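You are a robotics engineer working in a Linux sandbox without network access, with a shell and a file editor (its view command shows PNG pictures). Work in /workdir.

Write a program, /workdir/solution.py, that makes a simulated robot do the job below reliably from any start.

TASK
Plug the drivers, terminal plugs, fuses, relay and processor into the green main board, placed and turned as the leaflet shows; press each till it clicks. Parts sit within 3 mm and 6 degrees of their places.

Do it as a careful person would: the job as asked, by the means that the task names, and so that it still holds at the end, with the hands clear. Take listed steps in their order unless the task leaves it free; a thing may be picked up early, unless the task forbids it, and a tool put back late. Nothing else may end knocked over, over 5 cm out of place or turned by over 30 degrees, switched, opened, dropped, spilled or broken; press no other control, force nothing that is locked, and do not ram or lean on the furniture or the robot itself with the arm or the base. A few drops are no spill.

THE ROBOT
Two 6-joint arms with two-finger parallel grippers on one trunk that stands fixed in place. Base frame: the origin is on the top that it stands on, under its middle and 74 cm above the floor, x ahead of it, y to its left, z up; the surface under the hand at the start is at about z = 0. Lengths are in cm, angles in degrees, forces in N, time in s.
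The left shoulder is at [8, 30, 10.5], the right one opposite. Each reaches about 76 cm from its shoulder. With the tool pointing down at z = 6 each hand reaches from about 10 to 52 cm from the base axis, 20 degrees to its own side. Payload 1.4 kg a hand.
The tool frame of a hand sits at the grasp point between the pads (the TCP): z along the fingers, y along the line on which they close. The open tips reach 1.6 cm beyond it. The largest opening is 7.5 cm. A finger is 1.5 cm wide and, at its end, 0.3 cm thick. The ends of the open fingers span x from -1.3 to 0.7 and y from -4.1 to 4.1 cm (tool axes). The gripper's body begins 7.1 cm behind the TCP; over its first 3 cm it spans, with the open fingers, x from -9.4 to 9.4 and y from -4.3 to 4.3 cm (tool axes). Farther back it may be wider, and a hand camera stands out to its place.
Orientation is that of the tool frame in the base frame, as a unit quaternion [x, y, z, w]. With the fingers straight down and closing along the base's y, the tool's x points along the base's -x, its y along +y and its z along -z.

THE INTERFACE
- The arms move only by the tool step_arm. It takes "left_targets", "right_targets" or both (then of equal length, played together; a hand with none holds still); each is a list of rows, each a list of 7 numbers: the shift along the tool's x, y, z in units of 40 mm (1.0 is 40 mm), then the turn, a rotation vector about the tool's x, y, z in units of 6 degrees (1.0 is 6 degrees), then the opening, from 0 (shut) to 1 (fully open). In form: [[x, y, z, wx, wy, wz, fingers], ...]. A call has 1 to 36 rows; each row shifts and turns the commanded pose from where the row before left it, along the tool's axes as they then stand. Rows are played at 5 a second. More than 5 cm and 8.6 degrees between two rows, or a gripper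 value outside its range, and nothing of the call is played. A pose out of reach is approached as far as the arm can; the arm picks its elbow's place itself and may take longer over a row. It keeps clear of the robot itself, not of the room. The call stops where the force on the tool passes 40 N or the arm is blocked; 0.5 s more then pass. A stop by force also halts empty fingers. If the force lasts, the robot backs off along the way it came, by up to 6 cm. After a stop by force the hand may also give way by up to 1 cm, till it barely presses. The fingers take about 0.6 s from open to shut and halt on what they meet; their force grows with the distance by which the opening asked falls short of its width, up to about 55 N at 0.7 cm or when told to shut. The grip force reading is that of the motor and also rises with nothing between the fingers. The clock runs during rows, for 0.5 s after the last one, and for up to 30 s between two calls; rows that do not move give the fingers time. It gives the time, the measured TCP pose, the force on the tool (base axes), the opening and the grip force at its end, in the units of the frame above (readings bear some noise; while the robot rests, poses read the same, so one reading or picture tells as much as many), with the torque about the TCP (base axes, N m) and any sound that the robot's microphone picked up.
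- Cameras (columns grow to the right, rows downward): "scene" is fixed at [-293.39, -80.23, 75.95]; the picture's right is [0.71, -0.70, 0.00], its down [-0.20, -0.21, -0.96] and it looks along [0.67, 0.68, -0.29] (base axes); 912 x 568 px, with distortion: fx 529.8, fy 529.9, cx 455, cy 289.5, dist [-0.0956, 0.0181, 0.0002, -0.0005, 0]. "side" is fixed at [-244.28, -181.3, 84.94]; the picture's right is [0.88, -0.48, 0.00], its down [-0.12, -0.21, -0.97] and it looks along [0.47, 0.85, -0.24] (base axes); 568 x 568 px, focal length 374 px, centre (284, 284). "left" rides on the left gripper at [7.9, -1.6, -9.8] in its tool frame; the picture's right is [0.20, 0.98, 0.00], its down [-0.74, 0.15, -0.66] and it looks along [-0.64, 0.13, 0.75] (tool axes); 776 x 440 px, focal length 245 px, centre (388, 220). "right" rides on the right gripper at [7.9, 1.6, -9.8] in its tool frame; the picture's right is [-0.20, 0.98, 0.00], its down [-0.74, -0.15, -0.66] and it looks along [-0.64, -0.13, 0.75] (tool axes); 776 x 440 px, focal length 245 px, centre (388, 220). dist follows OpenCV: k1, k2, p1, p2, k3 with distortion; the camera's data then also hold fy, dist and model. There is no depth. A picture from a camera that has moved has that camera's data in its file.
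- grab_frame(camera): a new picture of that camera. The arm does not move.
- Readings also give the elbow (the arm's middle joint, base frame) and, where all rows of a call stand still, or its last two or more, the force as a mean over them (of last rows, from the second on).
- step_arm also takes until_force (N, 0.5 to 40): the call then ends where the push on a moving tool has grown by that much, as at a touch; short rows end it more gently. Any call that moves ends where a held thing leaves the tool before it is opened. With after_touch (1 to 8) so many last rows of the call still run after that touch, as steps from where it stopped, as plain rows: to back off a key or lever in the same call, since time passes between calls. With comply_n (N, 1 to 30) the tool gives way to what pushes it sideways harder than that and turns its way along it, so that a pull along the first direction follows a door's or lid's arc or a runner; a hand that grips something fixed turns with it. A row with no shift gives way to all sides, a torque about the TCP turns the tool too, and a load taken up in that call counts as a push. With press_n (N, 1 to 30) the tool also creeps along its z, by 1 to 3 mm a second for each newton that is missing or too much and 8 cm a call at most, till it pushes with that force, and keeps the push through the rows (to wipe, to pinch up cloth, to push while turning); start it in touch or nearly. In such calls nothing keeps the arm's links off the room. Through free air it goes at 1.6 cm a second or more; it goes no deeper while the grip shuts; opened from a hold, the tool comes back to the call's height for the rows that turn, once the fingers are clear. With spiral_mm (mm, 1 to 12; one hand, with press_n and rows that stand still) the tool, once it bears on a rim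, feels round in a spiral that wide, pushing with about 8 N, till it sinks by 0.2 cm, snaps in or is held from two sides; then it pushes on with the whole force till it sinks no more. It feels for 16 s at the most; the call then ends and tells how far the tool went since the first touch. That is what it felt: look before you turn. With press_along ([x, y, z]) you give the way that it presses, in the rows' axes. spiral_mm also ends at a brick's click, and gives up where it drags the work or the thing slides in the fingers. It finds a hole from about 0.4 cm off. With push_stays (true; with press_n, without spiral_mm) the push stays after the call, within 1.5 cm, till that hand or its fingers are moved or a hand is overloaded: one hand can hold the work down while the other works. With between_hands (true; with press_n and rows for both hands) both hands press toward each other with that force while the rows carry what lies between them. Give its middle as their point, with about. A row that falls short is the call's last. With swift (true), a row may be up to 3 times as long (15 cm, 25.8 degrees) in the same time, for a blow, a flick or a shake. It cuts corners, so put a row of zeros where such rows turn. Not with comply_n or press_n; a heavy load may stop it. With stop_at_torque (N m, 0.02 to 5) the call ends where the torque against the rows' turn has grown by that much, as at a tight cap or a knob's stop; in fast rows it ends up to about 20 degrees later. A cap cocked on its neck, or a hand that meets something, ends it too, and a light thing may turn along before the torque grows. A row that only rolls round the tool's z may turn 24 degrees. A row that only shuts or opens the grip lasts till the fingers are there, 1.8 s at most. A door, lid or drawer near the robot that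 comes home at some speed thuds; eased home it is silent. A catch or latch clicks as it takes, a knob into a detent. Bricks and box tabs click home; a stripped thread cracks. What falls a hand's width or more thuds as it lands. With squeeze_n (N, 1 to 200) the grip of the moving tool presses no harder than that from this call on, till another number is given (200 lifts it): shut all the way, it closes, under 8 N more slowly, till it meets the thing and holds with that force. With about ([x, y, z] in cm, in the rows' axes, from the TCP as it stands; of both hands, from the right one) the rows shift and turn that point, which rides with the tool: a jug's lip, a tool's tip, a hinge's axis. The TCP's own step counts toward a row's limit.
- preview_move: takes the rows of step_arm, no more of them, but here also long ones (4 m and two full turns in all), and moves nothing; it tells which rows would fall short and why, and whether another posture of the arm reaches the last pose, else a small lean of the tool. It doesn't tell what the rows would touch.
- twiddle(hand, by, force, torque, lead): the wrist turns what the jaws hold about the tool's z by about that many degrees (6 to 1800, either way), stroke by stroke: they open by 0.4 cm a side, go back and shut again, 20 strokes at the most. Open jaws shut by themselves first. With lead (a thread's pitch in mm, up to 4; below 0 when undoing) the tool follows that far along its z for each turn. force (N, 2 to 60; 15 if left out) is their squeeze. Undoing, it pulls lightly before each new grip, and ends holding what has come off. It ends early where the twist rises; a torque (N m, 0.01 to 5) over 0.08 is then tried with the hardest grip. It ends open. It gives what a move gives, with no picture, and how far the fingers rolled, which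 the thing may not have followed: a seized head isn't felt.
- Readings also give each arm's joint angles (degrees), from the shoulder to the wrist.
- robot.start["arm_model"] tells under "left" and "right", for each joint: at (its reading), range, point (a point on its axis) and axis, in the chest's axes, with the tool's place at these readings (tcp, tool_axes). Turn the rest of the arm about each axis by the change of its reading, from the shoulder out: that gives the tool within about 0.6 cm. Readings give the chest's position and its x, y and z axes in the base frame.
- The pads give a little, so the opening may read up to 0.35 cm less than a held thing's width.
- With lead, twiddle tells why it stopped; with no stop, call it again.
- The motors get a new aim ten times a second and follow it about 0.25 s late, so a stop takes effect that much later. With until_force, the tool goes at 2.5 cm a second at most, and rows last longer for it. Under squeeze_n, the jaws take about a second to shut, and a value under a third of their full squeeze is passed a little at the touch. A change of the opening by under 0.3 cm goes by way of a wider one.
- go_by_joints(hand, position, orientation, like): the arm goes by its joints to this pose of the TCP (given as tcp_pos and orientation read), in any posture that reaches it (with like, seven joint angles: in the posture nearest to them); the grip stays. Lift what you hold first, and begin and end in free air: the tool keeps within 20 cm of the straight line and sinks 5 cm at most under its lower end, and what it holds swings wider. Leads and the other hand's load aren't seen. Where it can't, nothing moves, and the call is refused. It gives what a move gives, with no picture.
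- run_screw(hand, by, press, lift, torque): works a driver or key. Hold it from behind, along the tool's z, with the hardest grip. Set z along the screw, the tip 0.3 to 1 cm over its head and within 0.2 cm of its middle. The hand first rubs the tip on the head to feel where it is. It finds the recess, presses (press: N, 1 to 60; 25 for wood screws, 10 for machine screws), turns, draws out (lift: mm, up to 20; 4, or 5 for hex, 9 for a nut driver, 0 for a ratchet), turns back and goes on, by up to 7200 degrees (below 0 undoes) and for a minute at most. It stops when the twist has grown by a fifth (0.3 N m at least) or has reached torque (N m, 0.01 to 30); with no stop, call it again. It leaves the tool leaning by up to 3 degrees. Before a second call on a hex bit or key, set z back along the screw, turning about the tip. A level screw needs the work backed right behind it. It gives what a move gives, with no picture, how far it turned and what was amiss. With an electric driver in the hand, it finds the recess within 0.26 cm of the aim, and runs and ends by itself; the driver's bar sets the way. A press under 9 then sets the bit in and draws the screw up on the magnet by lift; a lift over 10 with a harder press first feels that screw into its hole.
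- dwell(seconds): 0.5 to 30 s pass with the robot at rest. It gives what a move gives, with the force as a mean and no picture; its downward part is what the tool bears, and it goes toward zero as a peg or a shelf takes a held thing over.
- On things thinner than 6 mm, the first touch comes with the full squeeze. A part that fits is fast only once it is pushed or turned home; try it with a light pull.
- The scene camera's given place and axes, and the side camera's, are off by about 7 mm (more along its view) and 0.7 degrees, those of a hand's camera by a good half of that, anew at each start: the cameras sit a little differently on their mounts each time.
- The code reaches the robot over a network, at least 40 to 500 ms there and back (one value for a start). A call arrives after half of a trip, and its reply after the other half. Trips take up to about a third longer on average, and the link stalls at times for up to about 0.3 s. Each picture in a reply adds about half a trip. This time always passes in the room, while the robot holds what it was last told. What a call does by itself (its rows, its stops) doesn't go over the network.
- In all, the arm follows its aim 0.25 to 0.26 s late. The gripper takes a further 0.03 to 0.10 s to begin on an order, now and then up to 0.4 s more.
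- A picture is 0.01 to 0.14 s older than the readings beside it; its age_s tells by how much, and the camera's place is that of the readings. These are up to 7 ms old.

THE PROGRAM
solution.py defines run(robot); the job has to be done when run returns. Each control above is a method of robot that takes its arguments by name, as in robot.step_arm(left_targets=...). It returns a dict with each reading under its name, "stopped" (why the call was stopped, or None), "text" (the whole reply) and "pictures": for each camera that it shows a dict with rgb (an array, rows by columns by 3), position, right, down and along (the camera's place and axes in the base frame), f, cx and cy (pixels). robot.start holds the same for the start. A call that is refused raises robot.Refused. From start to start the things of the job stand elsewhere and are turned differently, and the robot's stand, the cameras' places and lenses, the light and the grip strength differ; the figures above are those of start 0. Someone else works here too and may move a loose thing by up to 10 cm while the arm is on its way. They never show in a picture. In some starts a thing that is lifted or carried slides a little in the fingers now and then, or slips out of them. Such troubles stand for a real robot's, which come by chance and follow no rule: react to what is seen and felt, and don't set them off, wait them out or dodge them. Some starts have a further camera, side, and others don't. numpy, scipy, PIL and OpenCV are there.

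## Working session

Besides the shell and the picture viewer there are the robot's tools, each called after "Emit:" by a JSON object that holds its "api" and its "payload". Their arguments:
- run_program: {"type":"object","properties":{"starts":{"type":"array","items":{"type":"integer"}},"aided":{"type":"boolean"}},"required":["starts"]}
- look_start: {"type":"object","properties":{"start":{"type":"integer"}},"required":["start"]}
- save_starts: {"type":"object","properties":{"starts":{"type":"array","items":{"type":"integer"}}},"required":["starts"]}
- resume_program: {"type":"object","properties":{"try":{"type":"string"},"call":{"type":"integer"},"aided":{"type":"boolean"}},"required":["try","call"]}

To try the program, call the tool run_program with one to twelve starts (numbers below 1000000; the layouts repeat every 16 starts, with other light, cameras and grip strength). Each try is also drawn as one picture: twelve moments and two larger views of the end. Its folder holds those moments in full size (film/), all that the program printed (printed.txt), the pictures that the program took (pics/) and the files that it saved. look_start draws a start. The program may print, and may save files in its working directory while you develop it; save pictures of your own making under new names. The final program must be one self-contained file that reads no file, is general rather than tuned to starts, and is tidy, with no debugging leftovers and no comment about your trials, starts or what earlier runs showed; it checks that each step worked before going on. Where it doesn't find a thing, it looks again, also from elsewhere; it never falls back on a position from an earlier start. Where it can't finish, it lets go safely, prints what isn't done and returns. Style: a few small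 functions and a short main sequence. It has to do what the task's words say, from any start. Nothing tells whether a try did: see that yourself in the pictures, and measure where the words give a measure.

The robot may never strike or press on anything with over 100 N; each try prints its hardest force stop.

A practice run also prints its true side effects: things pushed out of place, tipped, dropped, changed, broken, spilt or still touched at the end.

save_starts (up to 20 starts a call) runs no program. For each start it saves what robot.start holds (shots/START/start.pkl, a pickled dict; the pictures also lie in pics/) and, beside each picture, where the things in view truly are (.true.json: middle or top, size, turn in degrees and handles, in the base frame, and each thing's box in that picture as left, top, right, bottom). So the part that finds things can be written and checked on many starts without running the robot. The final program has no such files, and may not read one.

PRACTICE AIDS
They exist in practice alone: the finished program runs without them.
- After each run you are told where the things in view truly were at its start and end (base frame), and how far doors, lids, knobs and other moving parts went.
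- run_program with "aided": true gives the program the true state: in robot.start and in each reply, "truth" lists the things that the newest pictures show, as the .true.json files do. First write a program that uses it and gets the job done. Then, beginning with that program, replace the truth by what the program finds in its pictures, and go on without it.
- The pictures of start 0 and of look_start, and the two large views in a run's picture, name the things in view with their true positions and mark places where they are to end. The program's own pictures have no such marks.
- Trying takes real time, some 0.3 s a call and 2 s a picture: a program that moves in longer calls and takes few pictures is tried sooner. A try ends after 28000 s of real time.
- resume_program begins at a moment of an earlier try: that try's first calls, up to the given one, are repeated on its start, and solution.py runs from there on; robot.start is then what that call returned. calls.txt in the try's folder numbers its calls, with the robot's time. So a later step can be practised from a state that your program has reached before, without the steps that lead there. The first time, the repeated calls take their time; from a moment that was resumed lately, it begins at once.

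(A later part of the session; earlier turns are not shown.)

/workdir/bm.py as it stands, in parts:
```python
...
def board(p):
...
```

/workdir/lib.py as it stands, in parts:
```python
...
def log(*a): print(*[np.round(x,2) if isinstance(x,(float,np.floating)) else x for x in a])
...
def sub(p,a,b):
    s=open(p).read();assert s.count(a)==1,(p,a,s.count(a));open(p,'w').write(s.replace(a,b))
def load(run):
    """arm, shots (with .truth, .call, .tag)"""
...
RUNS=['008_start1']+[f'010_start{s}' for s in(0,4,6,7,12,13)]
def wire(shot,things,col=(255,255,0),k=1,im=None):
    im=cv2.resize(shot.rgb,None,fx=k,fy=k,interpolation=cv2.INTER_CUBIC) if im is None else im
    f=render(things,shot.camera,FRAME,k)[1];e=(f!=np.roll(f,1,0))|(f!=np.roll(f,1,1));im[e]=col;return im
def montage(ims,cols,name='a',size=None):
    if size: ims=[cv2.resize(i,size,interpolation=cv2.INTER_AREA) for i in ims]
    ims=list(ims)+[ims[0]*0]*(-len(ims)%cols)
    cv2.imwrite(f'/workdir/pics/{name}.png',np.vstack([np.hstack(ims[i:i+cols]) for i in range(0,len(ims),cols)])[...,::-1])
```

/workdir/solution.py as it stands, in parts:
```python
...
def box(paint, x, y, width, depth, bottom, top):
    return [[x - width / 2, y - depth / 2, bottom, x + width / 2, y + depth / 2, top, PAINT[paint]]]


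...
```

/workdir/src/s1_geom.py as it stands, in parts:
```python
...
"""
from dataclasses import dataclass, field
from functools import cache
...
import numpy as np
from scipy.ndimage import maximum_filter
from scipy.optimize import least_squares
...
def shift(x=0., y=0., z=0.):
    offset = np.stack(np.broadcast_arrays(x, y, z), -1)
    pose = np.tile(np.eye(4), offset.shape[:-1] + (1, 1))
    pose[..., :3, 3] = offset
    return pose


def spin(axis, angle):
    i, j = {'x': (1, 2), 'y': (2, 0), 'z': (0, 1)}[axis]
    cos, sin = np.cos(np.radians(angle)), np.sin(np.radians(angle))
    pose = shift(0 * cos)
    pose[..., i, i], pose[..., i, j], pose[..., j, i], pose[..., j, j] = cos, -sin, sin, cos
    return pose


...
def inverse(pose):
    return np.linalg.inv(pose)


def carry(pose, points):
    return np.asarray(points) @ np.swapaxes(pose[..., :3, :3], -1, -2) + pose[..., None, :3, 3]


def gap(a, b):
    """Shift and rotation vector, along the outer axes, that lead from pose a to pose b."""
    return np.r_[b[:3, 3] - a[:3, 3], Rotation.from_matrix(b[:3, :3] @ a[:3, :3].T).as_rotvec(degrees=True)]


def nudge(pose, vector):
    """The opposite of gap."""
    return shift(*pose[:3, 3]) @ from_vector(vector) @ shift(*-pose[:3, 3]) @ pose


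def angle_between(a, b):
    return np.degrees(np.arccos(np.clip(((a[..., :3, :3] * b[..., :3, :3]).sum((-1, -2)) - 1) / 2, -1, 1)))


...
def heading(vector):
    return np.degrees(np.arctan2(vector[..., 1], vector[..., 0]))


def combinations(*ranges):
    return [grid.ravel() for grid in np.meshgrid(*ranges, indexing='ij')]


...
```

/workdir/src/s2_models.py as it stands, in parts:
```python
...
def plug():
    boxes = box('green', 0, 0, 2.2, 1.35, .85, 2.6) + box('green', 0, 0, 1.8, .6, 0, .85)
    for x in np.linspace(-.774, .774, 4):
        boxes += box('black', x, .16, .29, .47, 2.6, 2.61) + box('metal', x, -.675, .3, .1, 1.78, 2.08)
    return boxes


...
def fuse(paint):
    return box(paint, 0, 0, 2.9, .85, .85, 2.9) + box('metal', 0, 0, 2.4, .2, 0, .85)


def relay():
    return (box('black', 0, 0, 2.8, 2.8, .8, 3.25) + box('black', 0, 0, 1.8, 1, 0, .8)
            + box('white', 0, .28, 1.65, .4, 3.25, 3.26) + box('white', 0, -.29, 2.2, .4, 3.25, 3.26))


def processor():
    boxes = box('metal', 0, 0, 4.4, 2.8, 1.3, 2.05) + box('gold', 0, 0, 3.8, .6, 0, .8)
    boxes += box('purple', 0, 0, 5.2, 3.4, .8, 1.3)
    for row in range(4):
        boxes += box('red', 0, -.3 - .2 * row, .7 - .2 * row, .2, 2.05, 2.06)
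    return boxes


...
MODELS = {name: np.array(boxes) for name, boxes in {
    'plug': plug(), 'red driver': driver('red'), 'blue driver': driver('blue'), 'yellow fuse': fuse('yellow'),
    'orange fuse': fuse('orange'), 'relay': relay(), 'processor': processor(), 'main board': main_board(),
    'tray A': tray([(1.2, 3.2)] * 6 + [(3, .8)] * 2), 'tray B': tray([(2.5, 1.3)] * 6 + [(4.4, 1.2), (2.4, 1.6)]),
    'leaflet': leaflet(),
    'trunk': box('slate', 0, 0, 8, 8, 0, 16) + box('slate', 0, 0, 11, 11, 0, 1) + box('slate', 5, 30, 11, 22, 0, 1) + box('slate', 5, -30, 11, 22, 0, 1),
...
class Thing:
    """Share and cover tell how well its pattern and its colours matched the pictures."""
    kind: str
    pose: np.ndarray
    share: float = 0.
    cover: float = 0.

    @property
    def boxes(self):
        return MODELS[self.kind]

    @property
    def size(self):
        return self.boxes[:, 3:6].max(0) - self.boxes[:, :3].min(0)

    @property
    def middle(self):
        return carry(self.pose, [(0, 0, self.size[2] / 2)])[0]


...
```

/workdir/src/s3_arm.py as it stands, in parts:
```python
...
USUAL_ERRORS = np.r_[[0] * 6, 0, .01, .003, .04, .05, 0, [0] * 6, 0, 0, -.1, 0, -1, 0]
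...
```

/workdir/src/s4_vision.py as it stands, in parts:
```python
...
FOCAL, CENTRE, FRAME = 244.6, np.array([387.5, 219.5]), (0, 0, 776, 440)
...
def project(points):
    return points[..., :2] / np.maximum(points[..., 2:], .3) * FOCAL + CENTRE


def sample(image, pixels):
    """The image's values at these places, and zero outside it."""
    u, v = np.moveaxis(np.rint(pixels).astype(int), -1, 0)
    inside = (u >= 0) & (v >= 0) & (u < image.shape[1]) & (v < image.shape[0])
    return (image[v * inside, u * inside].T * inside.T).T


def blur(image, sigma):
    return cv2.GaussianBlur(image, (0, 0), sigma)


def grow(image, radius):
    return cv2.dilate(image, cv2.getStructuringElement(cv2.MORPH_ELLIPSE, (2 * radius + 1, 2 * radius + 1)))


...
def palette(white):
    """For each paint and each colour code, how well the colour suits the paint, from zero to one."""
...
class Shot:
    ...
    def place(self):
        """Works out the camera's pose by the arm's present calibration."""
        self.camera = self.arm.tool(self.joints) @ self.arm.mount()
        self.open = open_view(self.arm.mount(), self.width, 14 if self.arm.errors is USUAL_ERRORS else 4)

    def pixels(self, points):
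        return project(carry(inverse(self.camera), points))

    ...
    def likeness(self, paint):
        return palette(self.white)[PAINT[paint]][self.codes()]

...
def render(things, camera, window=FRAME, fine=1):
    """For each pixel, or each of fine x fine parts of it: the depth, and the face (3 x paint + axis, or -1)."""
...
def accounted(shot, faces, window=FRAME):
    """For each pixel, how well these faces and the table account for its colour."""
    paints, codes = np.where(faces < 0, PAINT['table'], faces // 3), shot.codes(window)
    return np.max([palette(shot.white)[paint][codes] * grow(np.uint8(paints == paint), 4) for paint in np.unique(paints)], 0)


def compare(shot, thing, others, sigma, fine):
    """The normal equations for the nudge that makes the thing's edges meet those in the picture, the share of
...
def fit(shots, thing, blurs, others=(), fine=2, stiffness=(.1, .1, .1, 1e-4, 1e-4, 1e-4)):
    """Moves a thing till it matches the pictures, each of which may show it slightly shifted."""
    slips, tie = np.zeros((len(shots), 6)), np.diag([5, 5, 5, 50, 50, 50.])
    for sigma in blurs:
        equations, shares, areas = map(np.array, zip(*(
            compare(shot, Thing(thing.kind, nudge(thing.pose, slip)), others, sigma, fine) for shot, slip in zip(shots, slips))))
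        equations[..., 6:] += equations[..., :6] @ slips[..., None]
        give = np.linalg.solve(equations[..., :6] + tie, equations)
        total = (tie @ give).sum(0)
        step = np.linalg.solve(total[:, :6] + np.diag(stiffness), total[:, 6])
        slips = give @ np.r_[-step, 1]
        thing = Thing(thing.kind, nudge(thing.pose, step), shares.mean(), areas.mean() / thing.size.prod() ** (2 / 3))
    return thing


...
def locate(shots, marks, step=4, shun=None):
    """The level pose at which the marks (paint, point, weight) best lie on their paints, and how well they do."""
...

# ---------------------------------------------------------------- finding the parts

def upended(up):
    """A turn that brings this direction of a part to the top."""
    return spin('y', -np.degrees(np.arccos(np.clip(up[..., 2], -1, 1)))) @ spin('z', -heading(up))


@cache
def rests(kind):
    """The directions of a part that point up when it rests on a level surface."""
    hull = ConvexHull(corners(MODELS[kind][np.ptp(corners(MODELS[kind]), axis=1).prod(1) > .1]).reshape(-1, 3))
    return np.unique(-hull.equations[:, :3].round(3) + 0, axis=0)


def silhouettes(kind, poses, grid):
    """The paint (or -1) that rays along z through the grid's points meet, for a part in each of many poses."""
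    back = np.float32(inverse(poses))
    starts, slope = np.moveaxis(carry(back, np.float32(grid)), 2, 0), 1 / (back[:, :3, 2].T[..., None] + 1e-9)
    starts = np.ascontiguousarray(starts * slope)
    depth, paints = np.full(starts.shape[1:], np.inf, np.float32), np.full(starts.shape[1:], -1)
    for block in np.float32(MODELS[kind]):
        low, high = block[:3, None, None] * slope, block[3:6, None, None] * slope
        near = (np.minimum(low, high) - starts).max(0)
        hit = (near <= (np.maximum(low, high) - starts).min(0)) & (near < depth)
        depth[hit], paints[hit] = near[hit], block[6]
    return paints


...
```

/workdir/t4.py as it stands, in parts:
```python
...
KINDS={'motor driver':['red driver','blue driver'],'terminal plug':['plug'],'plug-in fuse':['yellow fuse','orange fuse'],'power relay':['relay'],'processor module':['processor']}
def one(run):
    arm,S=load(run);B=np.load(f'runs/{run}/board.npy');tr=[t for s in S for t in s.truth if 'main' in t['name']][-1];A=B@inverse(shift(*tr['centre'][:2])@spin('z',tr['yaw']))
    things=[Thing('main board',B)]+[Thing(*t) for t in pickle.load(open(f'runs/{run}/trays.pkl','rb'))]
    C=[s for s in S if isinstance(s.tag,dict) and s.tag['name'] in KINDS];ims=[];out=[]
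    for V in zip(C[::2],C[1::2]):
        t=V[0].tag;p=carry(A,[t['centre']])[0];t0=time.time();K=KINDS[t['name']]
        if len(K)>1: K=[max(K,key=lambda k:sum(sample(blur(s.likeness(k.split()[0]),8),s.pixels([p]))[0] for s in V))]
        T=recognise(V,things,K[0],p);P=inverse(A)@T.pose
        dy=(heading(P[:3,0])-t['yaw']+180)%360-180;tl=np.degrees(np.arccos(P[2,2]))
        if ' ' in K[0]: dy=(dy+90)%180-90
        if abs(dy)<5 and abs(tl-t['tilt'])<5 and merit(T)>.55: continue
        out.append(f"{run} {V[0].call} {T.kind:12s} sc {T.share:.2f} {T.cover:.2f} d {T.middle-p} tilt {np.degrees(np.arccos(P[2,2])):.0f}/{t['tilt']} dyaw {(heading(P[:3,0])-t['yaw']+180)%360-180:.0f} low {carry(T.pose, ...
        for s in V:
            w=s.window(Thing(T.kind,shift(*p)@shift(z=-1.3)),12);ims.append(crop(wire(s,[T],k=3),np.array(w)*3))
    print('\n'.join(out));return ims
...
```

View /workdir/pics/a.png

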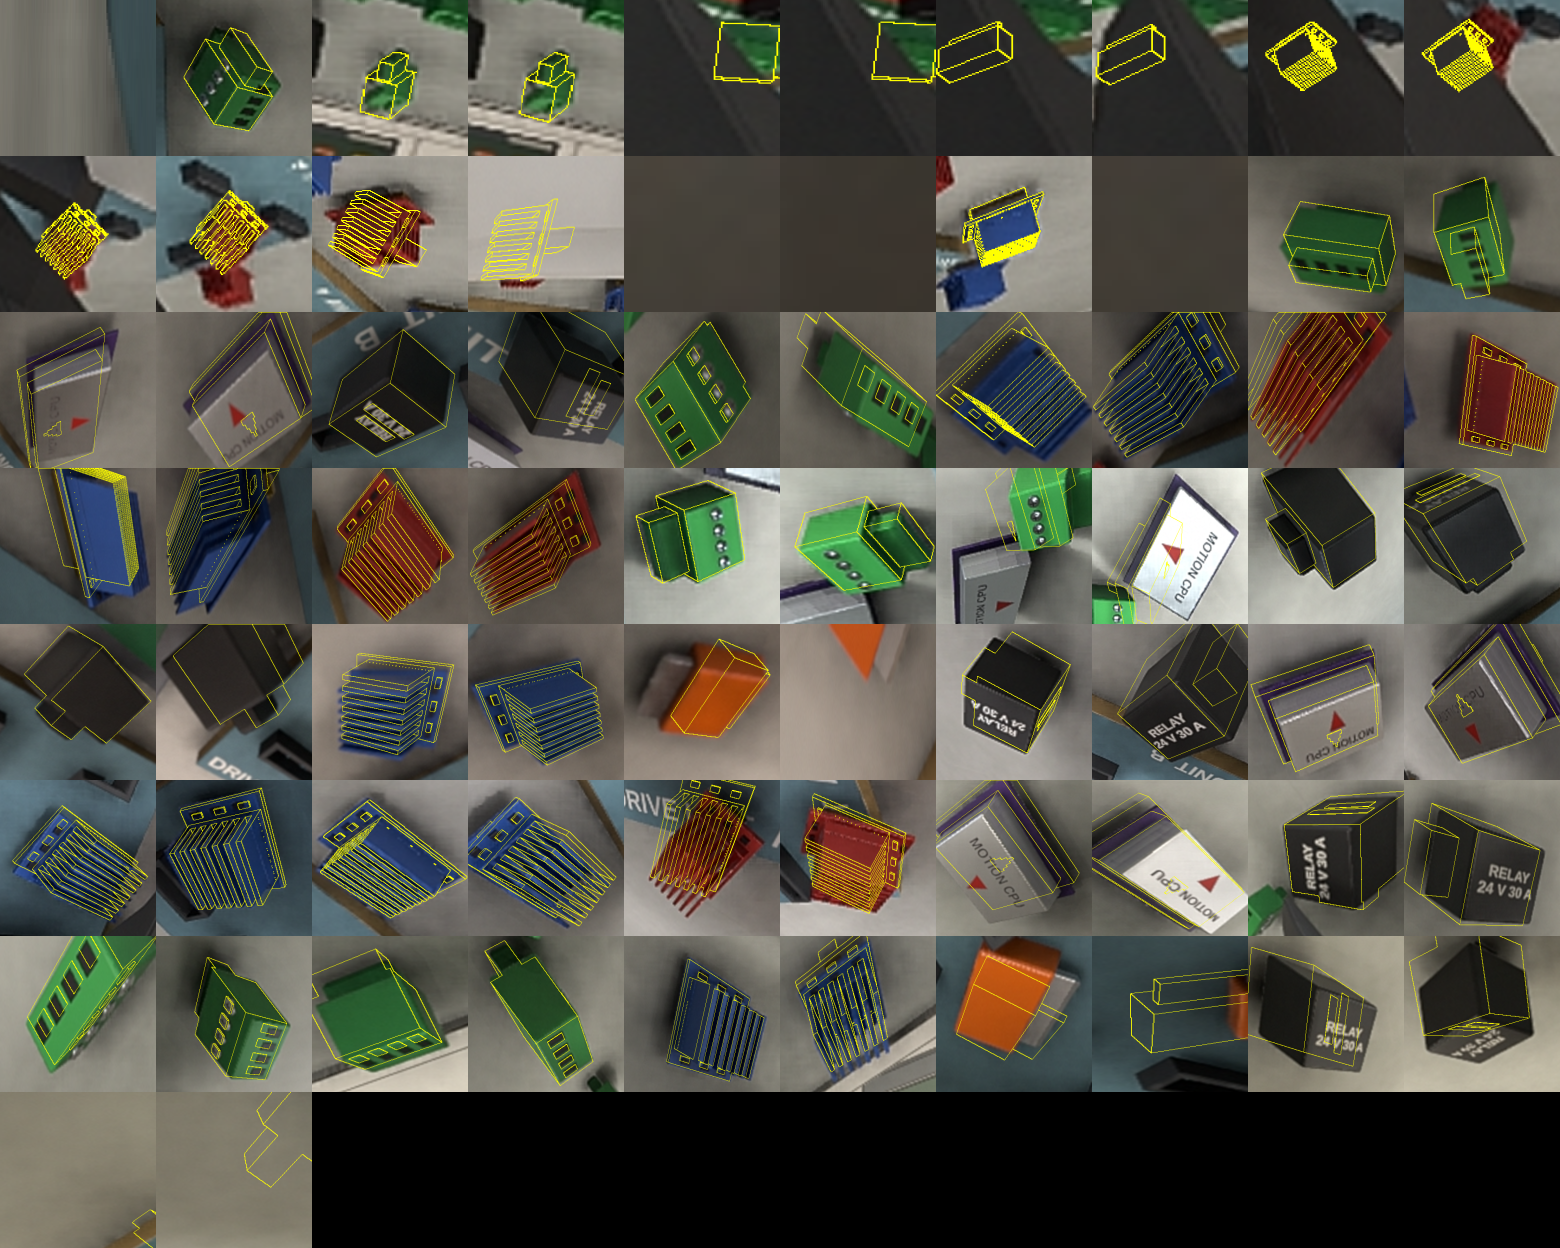

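```bash
cd /workdir && export OMP_NUM_THREADS=1 && cat > e.py <<'E'
from lib import sub
p='src/s4_vision.py'
s=open(p).read()
a=s.index('def silhouettes(')
s=s[:a]+'''def sketches(kind, poses, rays):
    """The face (or -1) that each ray meets, for a part in each of many poses before the camera."""
    back = np.float32(inverse(poses))
    eye, slope = back[:, :3, 3].T[..., None], 1 / (np.moveaxis(back[:, :3, :3], 1, 0) @ np.float32(rays.T) + 1e-9)
    depth, faces = np.full(slope.shape[1:], np.inf, np.float32), np.full(slope.shape[1:], -1, np.int8)
    for block in np.float32(MODELS[kind]):
        low, high = (block[:3, None, None] - eye) * slope, (block[3:6, None, None] - eye) * slope
        entry = np.minimum(low, high)
        near = entry.max(0)
        hit = (near <= np.maximum(low, high).min(0)) & (near < depth)
        np.copyto(depth, near, where=hit)
        np.copyto(faces, np.where(entry[2] == near, np.int8(2), entry[1] == near) + np.int8(3 * block[6]), where=hit)
    return faces


def resemblance(shot, things, kind, point, turns, places):
    """How well a part's colours and edges suit a picture that faces the point, for each turn and place."""
    cell = np.linalg.norm(Thing(kind, None).size) / 26 / np.linalg.norm(point - shot.camera[:3, 3])
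    rays = np.stack(np.meshgrid(*[np.arange(-29, 30) * cell] * 2, [1], indexing='ij'), -1)[:, :, 0]
    faces = sketches(kind, inverse(shot.camera) @ shift(*point) @ turns, rays[15:-15, 15:-15].reshape(-1, 3)).reshape(-1, 29, 29)
    colours, codes, usual, visible = (sample(image, project(rays)) for image in (
        np.log(blur(shot.rgb, .8) + 25.), shot.codes(), accounted(shot, render(things, shot.camera)[1]), shot.open))
    layers = [(faces // 3 == paint, palette(shot.white)[paint][codes] - usual) for paint in np.unique(np.int8(MODELS[kind][:, 6]))]
    for step in ((0, 1), (1, 0), (1, 1), (1, -1)):
        contrast = np.minimum(np.abs(colours - np.roll(colours, step, (0, 1))).max(2) / .25, 1)
        layers.append((faces != np.roll(faces, step, (1, 2)), EW * (contrast - EB)))
    exact = sum(np.float32(sketch.reshape(-1, 841)) @ sliding_window_view(np.float32(image * visible), (29, 29)).reshape(-1, 841).T
                for sketch, image in layers).reshape(-1, 31, 31)
    u, v = np.int32(np.clip((shot.pixels(places) - CENTRE) / FOCAL / cell + 15.5, 0, 30)).T
    return (exact + 2 * maximum_filter(exact, (1, 3, 3)) + 2 * maximum_filter(exact, (1, 5, 5)))[:, u, v]


def guesses(shots, things, kind, point, count):
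    """The few poses near a point, among all turns, in which a part best resembles the pictures."""
    steps = np.arange(60)
    ups = np.vstack([rests(kind), (spin('z', 137.5 * steps) @ spin('y', np.degrees(np.arccos(1 - (steps + .5) / 30))))[:, :3, 2]])
    turns = (spin('z', np.arange(0, 360, 15)[:, None]) @ upended(ups) @ shift(*-Thing(kind, np.eye(4)).middle)).reshape(-1, 4, 4)
    places = point + np.stack(combinations(*[np.arange(-1.8, 1.9, .2)] * 2, np.arange(-1.2, 1.5, .2)), -1)
    score = sum(resemblance(shot, things, kind, point, turns, places) for shot in shots)
    best, where = score.max(1), score.argmax(1)
    for _ in range(count):
        turn = best.argmax()
        yield Thing(kind, shift(*places[where[turn]]) @ turns[turn])
        best[np.min([angle_between(turns, turns[turn] @ spin('z', half)) for half in (0, 180)], 0) < 25] = -np.inf


def recognise(shots, things, kind, point):
    """The part of this kind that best matches the pictures near a point."""
    shots = [shot.facing(point) for shot in shots]
    rough = sorted((fit(shots, guess, (4, 3, 2, 2, 1.5, 1), things) for guess in guesses(shots, things, kind, point, 6)), key=merit)
    return max((fit(shots, replace(part, pose=part.pose @ spin('z', turn)), (2, 1.5, 1, 1, .7, .7), things)
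                for part in rough[-2:] for turn in range(0, 360, 90 if kind == 'relay' else 180)), key=merit)
EW,EB=.5,.4
'''
open(p,'w').write(s)
sub('src/s1_geom.py','from dataclasses import dataclass, field','from copy import copy\nfrom dataclasses import dataclass, replace')
sub('src/s1_geom.py','from scipy.nd','from numpy.lib.stride_tricks import sliding_window_view\nfrom scipy.nd')
sub('src/s2_models.py','    cover: float = 0.\n','    cover: float = 0.\n    slips: np.ndarray = 0.\n')
sub(p,'slips, tie = np.zeros((len(shots), 6)),','slips, tie = np.zeros((len(shots), 6)) + thing.slips,')
sub(p,'** (2 / 3))\n    return thing','** (2 / 3), slips)\n    return thing')
sub(p,'''    def pixels(self''','''    def facing(self, point):
        """The picture as if the camera had been turned toward the point."""
        turn, lens = upended(unit(carry(inverse(self.camera), [point])[0])), np.c_[np.eye(3, 2) * FOCAL, [*CENTRE, 1]]
        shot = copy(self)
        shot.camera = self.camera @ inverse(turn)
        shot.rgb, shot.open = (cv2.warpPerspective(image, lens @ turn[:3, :3] @ inverse(lens), FRAME[2:]) for image in (self.rgb, self.open))
        return shot

    def pixels(self''')
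s=open(p).read();a=s.index('def upended');b=s.index('@cache\ndef rests');up=s[a:b];open(p,'w').write(s[:a]+s[b:])
sub('src/s1_geom.py','def combinations','def unit(vector):\n    return vector / np.linalg.norm(vector, axis=-1, keepdims=True)\n\n\n'+up.replace('of a part to the top','onto the z axis')+'def combinations')
sub('t4.py',"    for V in zip(C[::2],C[1::2]):\n","    for V in zip(C[::2],C[1::2]):\n        if (run,V[0].call) in (('010_start6',97),('010_start12',97),('010_start13',45)) or run=='008_start1' and V[0].call>50: continue\n")
sub('t4.py',"""        for s in V:
            w=""","""        for s,sl in zip(V,T.slips):
            s=s.facing(p);w=""")
sub('t4.py',"wire(s,[T],k=3)","wire(s,[Thing(T.kind,nudge(T.pose,sl))],k=3)")
E
python3 e.py; python3 t4.py
```

```text
(no output)
```

View /workdir/pics/a.png

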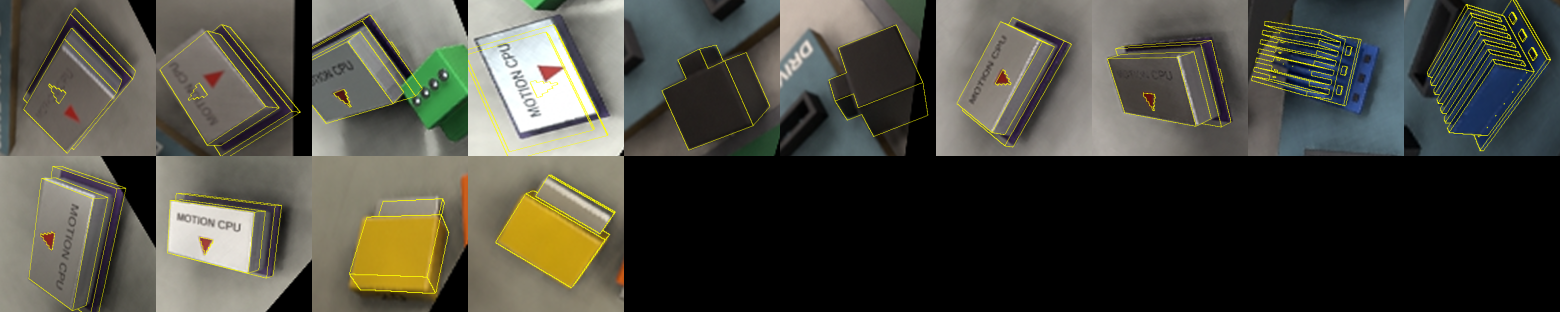

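```bash
cd /workdir && export OMP_NUM_THREADS=1 PYTHONUNBUFFERED=1 && python3 t4.py; cat > t.py <<'E'
from lib import *
ims=[]
for run in RUNS[1:]:
    arm,S=load(run);B=np.load(f'runs/{run}/board.npy');tr=[t for s in S for t in s.truth if 'main' in t['name']][-1];A=B@inverse(shift(*tr['centre'][:2])@spin('z',tr['yaw']))
    for s in S:
        if isinstance(s.tag,dict) and 'proc' in s.tag['name']: ims.append(cv2.resize(s.facing(carry(A,[s.tag['centre']])[0]).rgb[155:285,323:453],None,fx=3,fy=3,interpolation=cv2.INTER_CUBIC))
montage(ims,4)
E
python3 t.py
```

```text
010_start0 53 processor    sc 0.57 0.05 d [ 0.24 -0.06  0.04] tilt 6/0 dyaw -179 low -0.16 1.9s
010_start4 65 processor    sc 0.66 -0.15 d [0.72 0.16 0.97] tilt 26/27 dyaw 1 low 0.85 1.6s
010_start6 45 relay        sc 0.90 0.49 d [-0.01 -0.03 -0.45] tilt 115/115 dyaw -178 low -0.42 2.0s
010_start7 69 processor    sc 0.55 0.05 d [-0.17  0.27 -0.08] tilt 1/0 dyaw -2 low -0.15 2.0s
010_start7 85 blue driver  sc 0.29 0.67 d [ 0.15 -0.76  0.23] tilt 5/0 dyaw -180 low 1.17 2.0s
010_start12 41 processor    sc 0.61 0.06 d [-0.45 -0.06  0.07] tilt 3/0 dyaw -1 low -0.05 1.9s
010_start13 77 yellow fuse  sc 0.74 1.45 d [ 0.23 -0.04 -0.51] tilt 78/90 dyaw -179 low -0.71 1.3s
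```

View /workdir/pics/a.png

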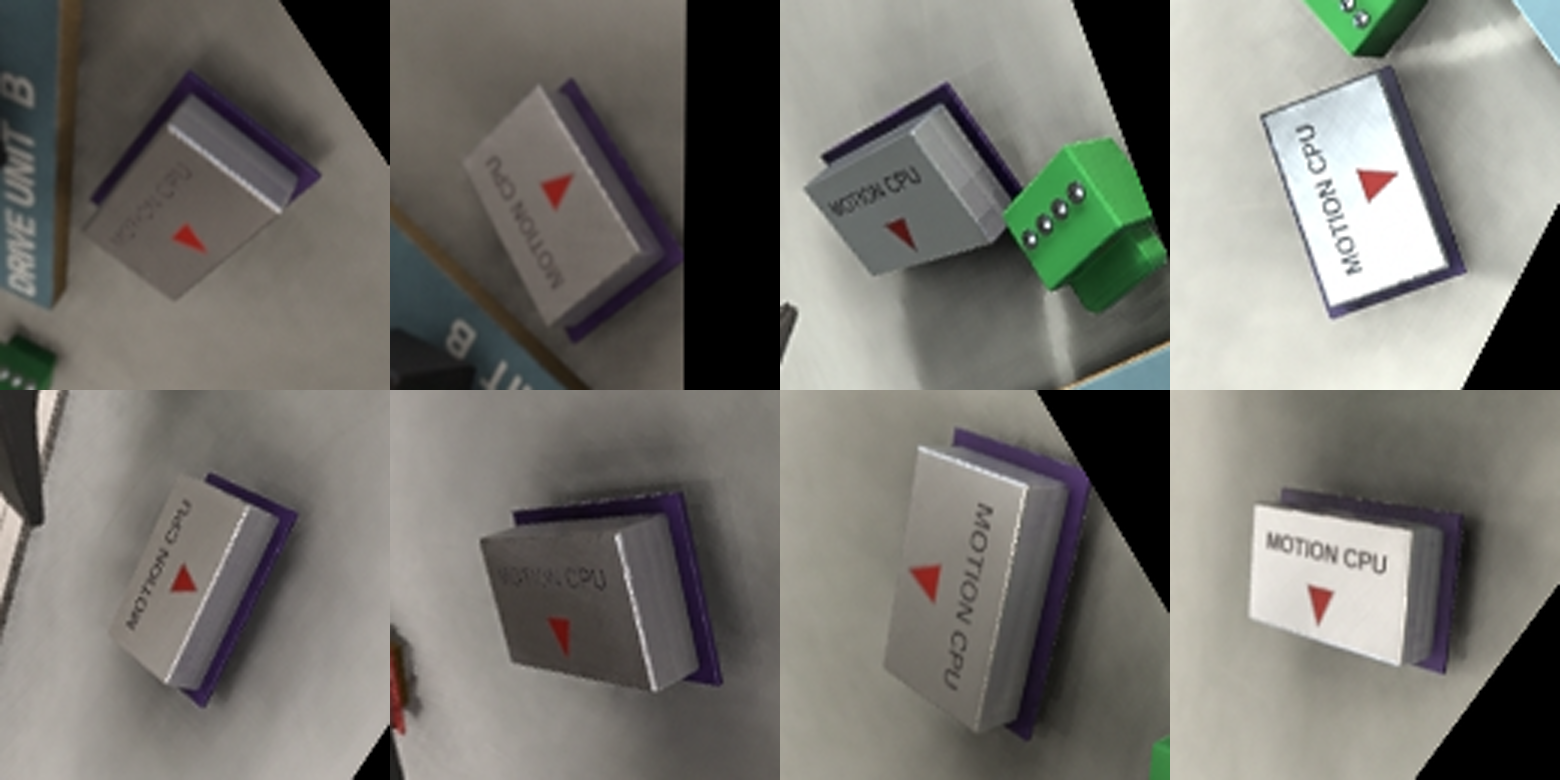

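```bash
cd /workdir && export OMP_NUM_THREADS=1 PYTHONUNBUFFERED=1 && grep -h -A7 '"processor module"' shots/0/pics/*true.json | tr -d ' \n' | head -c 400; echo; cat > t6.py <<'E'
from lib import *
from t4 import KINDS
def proc(w,d,z0,z1,z2,tw,y0,y1,xw,xy,xh):
    b=box('metal',0,0,w,d,z1,z2)+box('gold',0,0,3.8,.6,0,z0)+box('purple',0,0,5.2,3.4,z0,z1)+box('plate',0,xy,xw,xh,z2,z2+.01)
    for r in range(4): b+=box('red',0,y0+(y1-y0)*(r+.5)/4,tw*(1-(r+.5)/4),abs(y1-y0)/4,z2,z2+.01)
    return b
def rel(z0,tw,td,y1,w1,y2,w2,h): return box('black',0,0,2.8,2.8,z0,3.25)+box('black',0,0,tw,td,0,z0)+box('white',0,y1,w1,h,3.25,3.26)+box('white',0,y2,w2,h,3.25,3.26)
def fus(p): return lambda t,z0,z1,bw,bt: box(p,0,0,2.9,t,z0,z1)+box('metal',0,0,bw,bt,0,z0)
def plu(d,z0,z1,tw,td,ty,hy,hw,hd,sw,sz,sd):
    b=box('green',0,0,2.2,d,z0,z1)+box('green',0,ty,tw,td,0,z0)
    for x in np.linspace(-.774,.774,4): b+=box('black',x,hy,hw,hd,z1,z1+.01)+box('metal',x,-d/2,sw,sd,sz-sw/2,sz+sw/2)
    return b
M={'processor':(proc,[4.4,2.8,.8,.97,2.05,.8,-.2,-1.05,3.4,.6,.36]),'relay':(rel,[.85,1.8,1,.28,1.65,-.29,2.2,.4]),'orange fuse':(fus('orange'),[.85,.85,2.9,2.4,.2]),'plug':(plu,[1.35,.85,2.6,1.8,.6,0,.16,.29,.47,.3,1.93,.1])}
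def one(kind):
    f,x=M[kind];MODELS[kind]=np.array(f(*x));D=[]
    for run in RUNS[1:]:
        arm,S=load(run);B=np.load(f'runs/{run}/board.npy');tr=[t for s in S for t in s.truth if 'main' in t['name']][-1];A=B@inverse(shift(*tr['centre'][:2])@spin('z',tr['yaw']))
        things=[Thing(*t) for t in pickle.load(open(f'runs/{run}/trays.pkl','rb'))]
        C=[s for s in S if isinstance(s.tag,dict) and kind in KINDS.get(s.tag['name'],[])]
        for n,V in enumerate(zip(C[::2],C[1::2])):
            if kind=='plug' and n and not V[0].tag['tilt']: continue
            p=carry(A,[V[0].tag['centre']])[0];T=recognise(V,things,kind,p)
            if T.share>.45 and (T.cover>.4 or kind=='processor'): D.append([[s.facing(p) for s in V],T])
    def ev(x):
        MODELS[kind]=np.array(f(*x));R=[fit(V,T,(1,.7,.7),fine=3) for V,T in D];return np.mean([r.share for r in R]),R
    x=np.array(x,float)
    for st in(.08,.05,.03,.02):
        for i in range(len(x)):
            c=[(ev(x+st*k*np.eye(len(x))[i]),k) for k in(0,-1,1)];(b,R),k=max(c,key=lambda t:t[0][0]);x[i]+=st*k
            for d,r in zip(D,R): d[1]=r
        print(kind,len(D),round(b,3),x)
if __name__=='__main__':
    from multiprocessing import Pool
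    Pool(2).map(one,list(M),1)
E
python3 t6.py
```

```text
{"time_s":0.0,"things":[{"name":"greenmainboard","centre":[39.7,21.1,1.4],"size":[30.0,18.0,2.7],"yaw":133.0,"tilt":0,"foot_top_z":[0.0,2.7],"box":[70,0,503,243]},{"name":"motordriver","centre":[43.5,45.5,1.2],"size":[2.4,3.6,2.4],"yaw":-7.0,"tilt":0,"foot_top_z":[0.0,2.5],"box":[511,184,559,218]},{"name":"motordriver","centre":[54.9,29.8,1.2],"size":[2.4,3.6,2.4],"yaw":-103.0,"tilt":0,"foot_top_z
processor 4 0.631 [ 4.48  2.8   0.72  0.97  1.97  0.72 -0.2  -0.97  3.4   0.6   0.36]
relay 5 0.817 [ 0.77  1.8   1.    0.28  1.65 -0.29  2.2   0.4 ]
processor 4 0.638 [ 4.53  2.8   0.67  0.97  1.97  0.77 -0.2  -0.97  3.45  0.6   0.36]
relay 5 0.817 [ 0.77  1.8   1.05  0.28  1.65 -0.29  2.2   0.35]
relay 5 0.819 [ 0.77  1.8   1.02  0.28  1.65 -0.29  2.2   0.38]
processor 4 0.644 [ 4.56  2.8   0.67  0.94  1.94  0.77 -0.17 -1.    3.45  0.63  0.36]
relay 5 0.819 [ 0.77  1.82  1.02  0.28  1.67 -0.29  2.2   0.38]
processor 4 0.647 [ 4.58  2.82  0.65  0.92  1.92  0.79 -0.17 -1.02  3.45  0.63  0.38]
orange fuse 7 0.788 [0.77 0.77 2.9  2.48 0.12]
orange fuse 7 0.793 [0.72 0.77 2.9  2.43 0.07]
orange fuse 7 0.792 [0.75 0.77 2.9  2.43 0.04]
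orange fuse 7 0.794 [0.73 0.77 2.9  2.41 0.04]
plug 11 0.847 [1.35 0.77 2.6  1.72 0.52 0.   0.16 0.29 0.47 0.3  1.85 0.18]
plug 11 0.854 [1.35 0.77 2.55 1.72 0.47 0.   0.16 0.29 0.47 0.25 1.8  0.23]
plug 11 0.857 [1.35 0.74 2.55 1.75 0.47 0.   0.16 0.29 0.5  0.25 1.77 0.26]
plug 11 0.858 [1.35 0.74 2.53 1.75 0.47 0.   0.16 0.29 0.5  0.23 1.75 0.26]
```

```bash
cd /workdir && export OMP_NUM_THREADS=1 PYTHONUNBUFFERED=1 && cat > e.py <<'E'
from lib import sub
p='src/s2_models.py'
sub(p,"box('green', 0, 0, 2.2, 1.35, .85, 2.6) + box('green', 0, 0, 1.8, .6, 0, .85)","box('green', 0, 0, 2.17, 1.34, .8, 2.58) + box('green', 0, 0, 1.74, .5, 0, .8)")
sub(p,".29, .47, 2.6, 2.61) + box('metal', x, -.675, .3, .1, 1.78, 2.08)",".29, .49, 2.58, 2.59) + box('metal', x, -.67, .24, .24, 1.69, 1.93)")
sub(p,"np.linspace(-.774, .774, 4)","np.linspace(-.762, .762, 4)")
sub(p,"box(paint, 0, 0, 2.9, .85, .85, 2.9) + box('metal', 0, 0, 2.4, .2, 0, .85)","box(paint, 0, 0, 2.85, .76, .8, 2.88) + box('metal', 0, 0, 2.38, .1, 0, .8)")
sub(p,"""box('black', 0, 0, 2.8, 2.8, .8, 3.25) + box('black', 0, 0, 1.8, 1, 0, .8)
            + box('white', 0, .28, 1.65, .4, 3.25, 3.26) + box('white', 0, -.29, 2.2, .4, 3.25, 3.26))""","""box('black', 0, 0, 2.72, 2.72, .8, 3.22) + box('black', 0, 0, 1.78, 1, 0, .8)
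            + box('white', 0, .27, 1.62, .37, 3.22, 3.23) + box('white', 0, -.28, 2.14, .37, 3.22, 3.23))""")
sub(p,"""box('metal', 0, 0, 4.4, 2.8, 1.3, 2.05) + box('gold', 0, 0, 3.8, .6, 0, .8)
    boxes += box('purple', 0, 0, 5.2, 3.4, .8, 1.3)""","""box('metal', 0, 0, 4.56, 2.8, 1, 2.04) + box('gold', 0, 0, 3.8, .6, 0, .8)
    boxes += box('purple', 0, 0, 5.2, 3.4, .8, 1) + box('plate', 0, .63, 3.45, .38, 2.04, 2.05)""")
sub(p,"-.3 - .2 * row, .7 - .2 * row, .2, 2.05, 2.06)","-.28 - .21 * row, .7 - .2 * row, .21, 2.04, 2.05)")
sub(p,"""    slips: np.ndarray = 0.

    @property
    def boxes(self):
        return MODELS[self.kind]
""","""    slips: np.ndarray = 0.
    boxes: np.ndarray = None

    def __post_init__(self):
        self.boxes = MODELS[self.kind] if self.boxes is None else self.boxes
""")
p='src/s4_vision.py'
sub(p,"compare(shot, Thing(thing.kind, nudge(thing.pose, slip))","compare(shot, replace(thing, pose=nudge(thing.pose, slip))")
sub(p,"** (2 / 3), slips)","** (2 / 3), slips, thing.boxes)")
sub(p,"np.diag([5, 5, 5, 50, 50, 50.])","np.diag([TIE, TIE, TIE, 50, 50, 50.])")
sub(p,"EW,EB=.5,.4","EW,EB=.5,.4;TIE=5")
E
python3 e.py; cat > t7.py <<'E'
from lib import *
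import lib
from t4 import KINDS
def one(run):
    arm,S=load(run);B=np.load(f'runs/{run}/board.npy');tr=[t for s in S for t in s.truth if 'main' in t['name']][-1];A=B@inverse(shift(*tr['centre'][:2])@spin('z',tr['yaw']))
    things=[Thing('main board',B)]+[Thing(*t) for t in pickle.load(open(f'runs/{run}/trays.pkl','rb'))]
    C=[s for s in S if isinstance(s.tag,dict) and s.tag['name'] in KINDS];out=[]
    for V in zip(C[::2],C[1::2]):
        if (run,V[0].call) in (('010_start6',97),('010_start12',97),('010_start13',45)): continue
        t=V[0].tag;p=carry(A,[t['centre']])[0];K=KINDS[t['name']];lib.TIE=5
        if len(K)>1: K=[max(K,key=lambda k:sum(sample(blur(s.likeness(k.split()[0]),8),s.pixels([p]))[0] for s in V))]
        T=recognise(V,things,K[0],p+np.random.uniform(-1,1,3)*[1,1,.5]);V=[s.facing(p) for s in V];o=[]
        for lib.TIE in(5,20,80,300):
            T=fit(V,T,(1.5,1,1,.7),things);P=inverse(A)@T.pose;dy=(heading(P[:3,0])-t['yaw']+180)%360-180
            if ' ' in K[0]: dy=(dy+90)%180-90
            o.append([*(T.middle-p),np.degrees(np.arccos(P[2,2]))-t['tilt'],dy,T.share,T.cover])
        out.append((K[0].split()[-1],o))
        if np.abs(o[0][3:5]).max()>8: print(run,V[0].call,K,np.array(o[0]))
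    return out
if __name__=='__main__':
    from multiprocessing import Pool
    R=sum(Pool(2).map(one,RUNS[1:],1),[]);O=np.array([o for k,o in R])
    print(np.percentile(np.abs(O),[50,90],axis=0))
    for k in {k for k,o in R}: print(k,np.median([o for kk,o in R if kk==k],0)[:,2],np.min([o for kk,o in R if kk==k],0)[0,5:])
    R=pickle.load(open('t5.pkl','rb'))
    for r in R: print([np.percentile(np.vstack(r[1][k])[:,0],[20,50,80]).round() for k in('plug:green','main:pcb')])
E
python3 t7.py
```

```text
010_start4 65 ['processor'] [ 1.63  0.12 -0.57 14.53 91.66  0.54 -0.03]
010_start6 45 ['relay'] [  0.01   0.07  -0.25  -0.95 178.95   0.9    0.49]
010_start7 85 ['blue driver'] [ 0.04 -0.12 -0.11 10.09  1.72  0.3   0.7 ]
[[[0.12 0.11 0.11 1.21 0.44 0.79 0.82]
  [0.11 0.11 0.11 1.2  0.48 0.8  0.82]
  [0.1  0.11 0.12 1.25 0.5  0.78 0.82]
  [0.11 0.12 0.13 1.42 0.59 0.75 0.81]]

 [[0.29 0.3  0.29 3.   1.22 0.92 1.17]
  [0.29 0.29 0.27 2.91 1.22 0.92 1.17]
  [0.28 0.26 0.35 2.83 1.29 0.92 1.17]
  [0.27 0.27 0.34 3.03 1.5  0.91 1.17]]]
plug [-0.12 -0.11 -0.13 -0.13] [0.53 0.56]
fuse [0.18 0.13 0.05 0.  ] [0.79 1.17]
relay [-0.19 -0.16 -0.11 -0.08] [0.75 0.32]
processor [-0.12 -0.02  0.05  0.12] [ 0.54 -0.03]
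driver [-0.04 -0.03 -0.03 -0.04] [0.3  0.68]
[array([129., 131., 133.]), array([141., 144., 146.])]
[array([129., 131., 135.]), array([137., 141., 144.])]
[array([130., 133., 138.]), array([146., 147., 150.])]
[array([120., 124., 126.]), array([129., 135., 139.])]
[array([129., 131., 134.]), array([142., 144., 145.])]
[array([127., 130., 132.]), array([140., 143., 145.])]
[array([126., 129., 131.]), array([139., 142., 144.])]
```

```bash
cd /workdir && export OMP_NUM_THREADS=1 PYTHONUNBUFFERED=1 && mv src/s6_plan.py src/s5_plan.py && cat > e.py <<'E'
from lib import sub
p='src/s4_vision.py'
sub(p,"np.diag([TIE, TIE, TIE, 50, 50, 50.])","np.diag([15, 15, 15, 50, 50, 50.])")
sub(p,"EW,EB=.5,.4;TIE=5\n","")
sub(p,"EW * (contrast - EB)",".4 * (contrast - .4)")
sub(p,"return np.max([palette(shot.white)[paint][codes] * grow(np.uint8(paints == paint), 4) for paint in np.unique(paints)], 0)",
"return np.max([palette(shot.white)[paint][codes] * grow(np.uint8(paints == paint), 4) for paint in np.unique(paints)], 0, initial=.25)")
sub(p,'''

# ---------------------------------------------------------------- finding the parts''','''LEAFLET_MARKS = [(paint, (x + dx, .454 * up - 9.5, .891 * up), weight) for paint, weight, spots in (
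    ('slate', 3, [(-13, 20.3), (.3, 4.5), (13.7, 4.5)]),
    ('white', 1, [(-14, 7.5), (-7, 4.5), (-7, 7.5), (-13, 16), (-6, 16), (-4, 20.3), (1, 16), (7, 10), (13, 16)]))
    for x, up in spots for dx in (-3, 0, 3)]


def tray_marks(kind):
    holders = MODELS[kind][2:].reshape(8, 4, 7)
    return [*(('slate', (*(holder[:, :2] + holder[:, 3:5]).mean(0) / 2, 1.6), 2) for holder in holders),
            *(('teal', (x, y, 1), 1) for x in (-6.7, 0, 6.7) for y in (-11.7, -5.5, 0, 5.5, 11.7)),
            *(('teal', (x, y, 1), -1) for x, y in [*product((-8.3, 8.3), (-11, -4, 4, 11)), *product((-6, 0, 6), (-13.3, 13.3))])]


# ---------------------------------------------------------------- finding the parts''')
E
python3 e.py; cat > t2.py <<'E'
from lib import *
def one(run):
    arm,S=load(run);tr=[t for s in S for t in s.truth if 'leaf' in t['name']][-1];L=shift(*tr['centre'][:2])@spin('z',tr['yaw']);t=time.time()
    for n,e in((13,arm.errors),(18,arm.errors),(5,USUAL_ERRORS),(3,USUAL_ERRORS)):
        arm.errors=e
        for s in S[:n]: s.place()
        p,sc=locate(S[:n],LEAFLET_MARKS);log(run,n,sc,gap(L,p)[[0,1,5]],time.time()-t)
if __name__=='__main__':
    from multiprocessing import Pool
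    Pool(2).map(one,RUNS,1)
E
python3 t2.py
```

```text
010_start0 13 0.46 [ -18.6   -3.4 -171. ] 0.75
010_start0 18 0.46 [ 1.4 -0.9  1. ] 1.57
010_start0 5 0.33 [-2.6 -0.4 -3. ] 1.98
010_start0 3 0.33 [-2.6 -0.4 -3. ] 2.29
010_start12 13 0.49 [-0.9  1.1  8. ] 0.74
010_start12 18 0.49 [-0.4  2.1 -8. ] 1.56
010_start12 5 0.45 [-45.9  54.6 124. ] 1.95
010_start12 3 0.36 [-44.4  47.6 148. ] 2.26multiprocessing.pool.RemoteTraceback: 
"""
Traceback (most recent call last):
  File "/workdir/t2.py", line 3, in one
    arm,S=load(run);tr=[t for s in S for t in s.truth if 'leaf' in t['name']][-1];L=shift(*tr['centre'][:2])@spin('z',tr['yaw']);t=time.time()
                       ~~~~~~~~~~~~~~~~~~~~~~~~~~~~~~~~~~~~~~~~~~~~~~~~~~~~~~^^^^
IndexError: list index out of range
"""

The above exception was the direct cause of the following exception:

Traceback (most recent call last):
  File "/workdir/t2.py", line 10, in <module>
    Pool(2).map(one,RUNS,1)
    ~~~~~~~~~~~^^^^^^^^^^^^
IndexError: list index out of range
```

```bash
cd /workdir && export OMP_NUM_THREADS=1 PYTHONUNBUFFERED=1 && cat > t.py <<'E'
from lib import *
ims=[]
for run in RUNS[1:]:
    arm,S=load(run);B=np.load(f'runs/{run}/board.npy');tr=[t for s in S for t in s.truth if 'main' in t['name']][-1];A=B@inverse(shift(*tr['centre'][:2])@spin('z',tr['yaw']))
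    tr=[t for t in pickle.load(open(f'runs/{run}/tags.pkl','rb'))[2] if 'leaf' in t['name']][-1];L=A@shift(*tr['centre'][:2])@spin('z',tr['yaw']);print(tr)
    x,u=np.meshgrid(np.arange(-26,26,.1),np.arange(34,-4,-.1));P=carry(L,np.stack([x,.454*u-9.5,.891*u],-1).reshape(-1,3)).reshape(*x.shape,3)
    s=max(S,key=lambda s:sample(s.open,s.pixels(P[::10,::10])).mean());im=sample(s.rgb*s.open[...,None],s.pixels(P)).copy()
    print(np.array([sample(s.open,s.pixels(P[150::10,::10])).mean() for s in S[:18]]))
    h=cv2.cvtColor(blur(im/np.float32(s.white),5),cv2.COLOR_RGB2HSV);print([h[340-int(10*b),260+int(10*a)] for a,b in[(0,20.5),(13,21),(-13,12),(2,12),(-7,6),(-6,16),(13.7,4.5),(-13,20.3)]])
    for g in range(-25,26,5): im[::4,260+10*g]=(255,0,0)
    for g in range(0,31,5): im[340-10*g,::4]=(255,0,0)
    ims.append(im)
montage(ims,3)
E
python3 t.py
```

```text
{'name': 'drive unit leaflet', 'centre': [62.1, -2.1, 13.3], 'size': [42.0, 19.3, 26.5], 'yaw': -133.0, 'tilt': 0, 'foot_top_z': [0.0, 26.5]}
[0.   0.59 0.61 0.04 0.   0.78 0.72 0.25 0.   0.29 0.21 0.   0.86 0.31 0.79 0.   0.   0.13]
[array([105.07,   0.04,   0.86], dtype=float32), array([0., 0., 0.], dtype=float32), array([97.13,  0.03,  0.87], dtype=float32), array([97.25,  0.07,  0.77], dtype=float32), array([26.31,  0.02,  1.31], dtype=float32), array([21.42,  0.02,  1.31], dtype=float32), array([144.06,   0.11,   0.34], dtype=float32), array([127.84,   0.01,   0.72], dtype=float32)]Traceback (most recent call last):
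  File "/workdir/t.py", line 5, in <module>
    tr=[t for t in pickle.load(open(f'runs/{run}/tags.pkl','rb'))[2] if 'leaf' in t['name']][-1];L=A@shift(*tr['centre'][:2])@spin('z',tr['yaw']);print(tr)
       ~~~~~~~~~~~~~~~~~~~~~~~~~~~~~~~~~~~~~~~~~~~~~~~~~~~~~~~~~~~~~~~~~~~~~~~~~~~~~~~~~~~~~^^^^
IndexError: list index out of range
```

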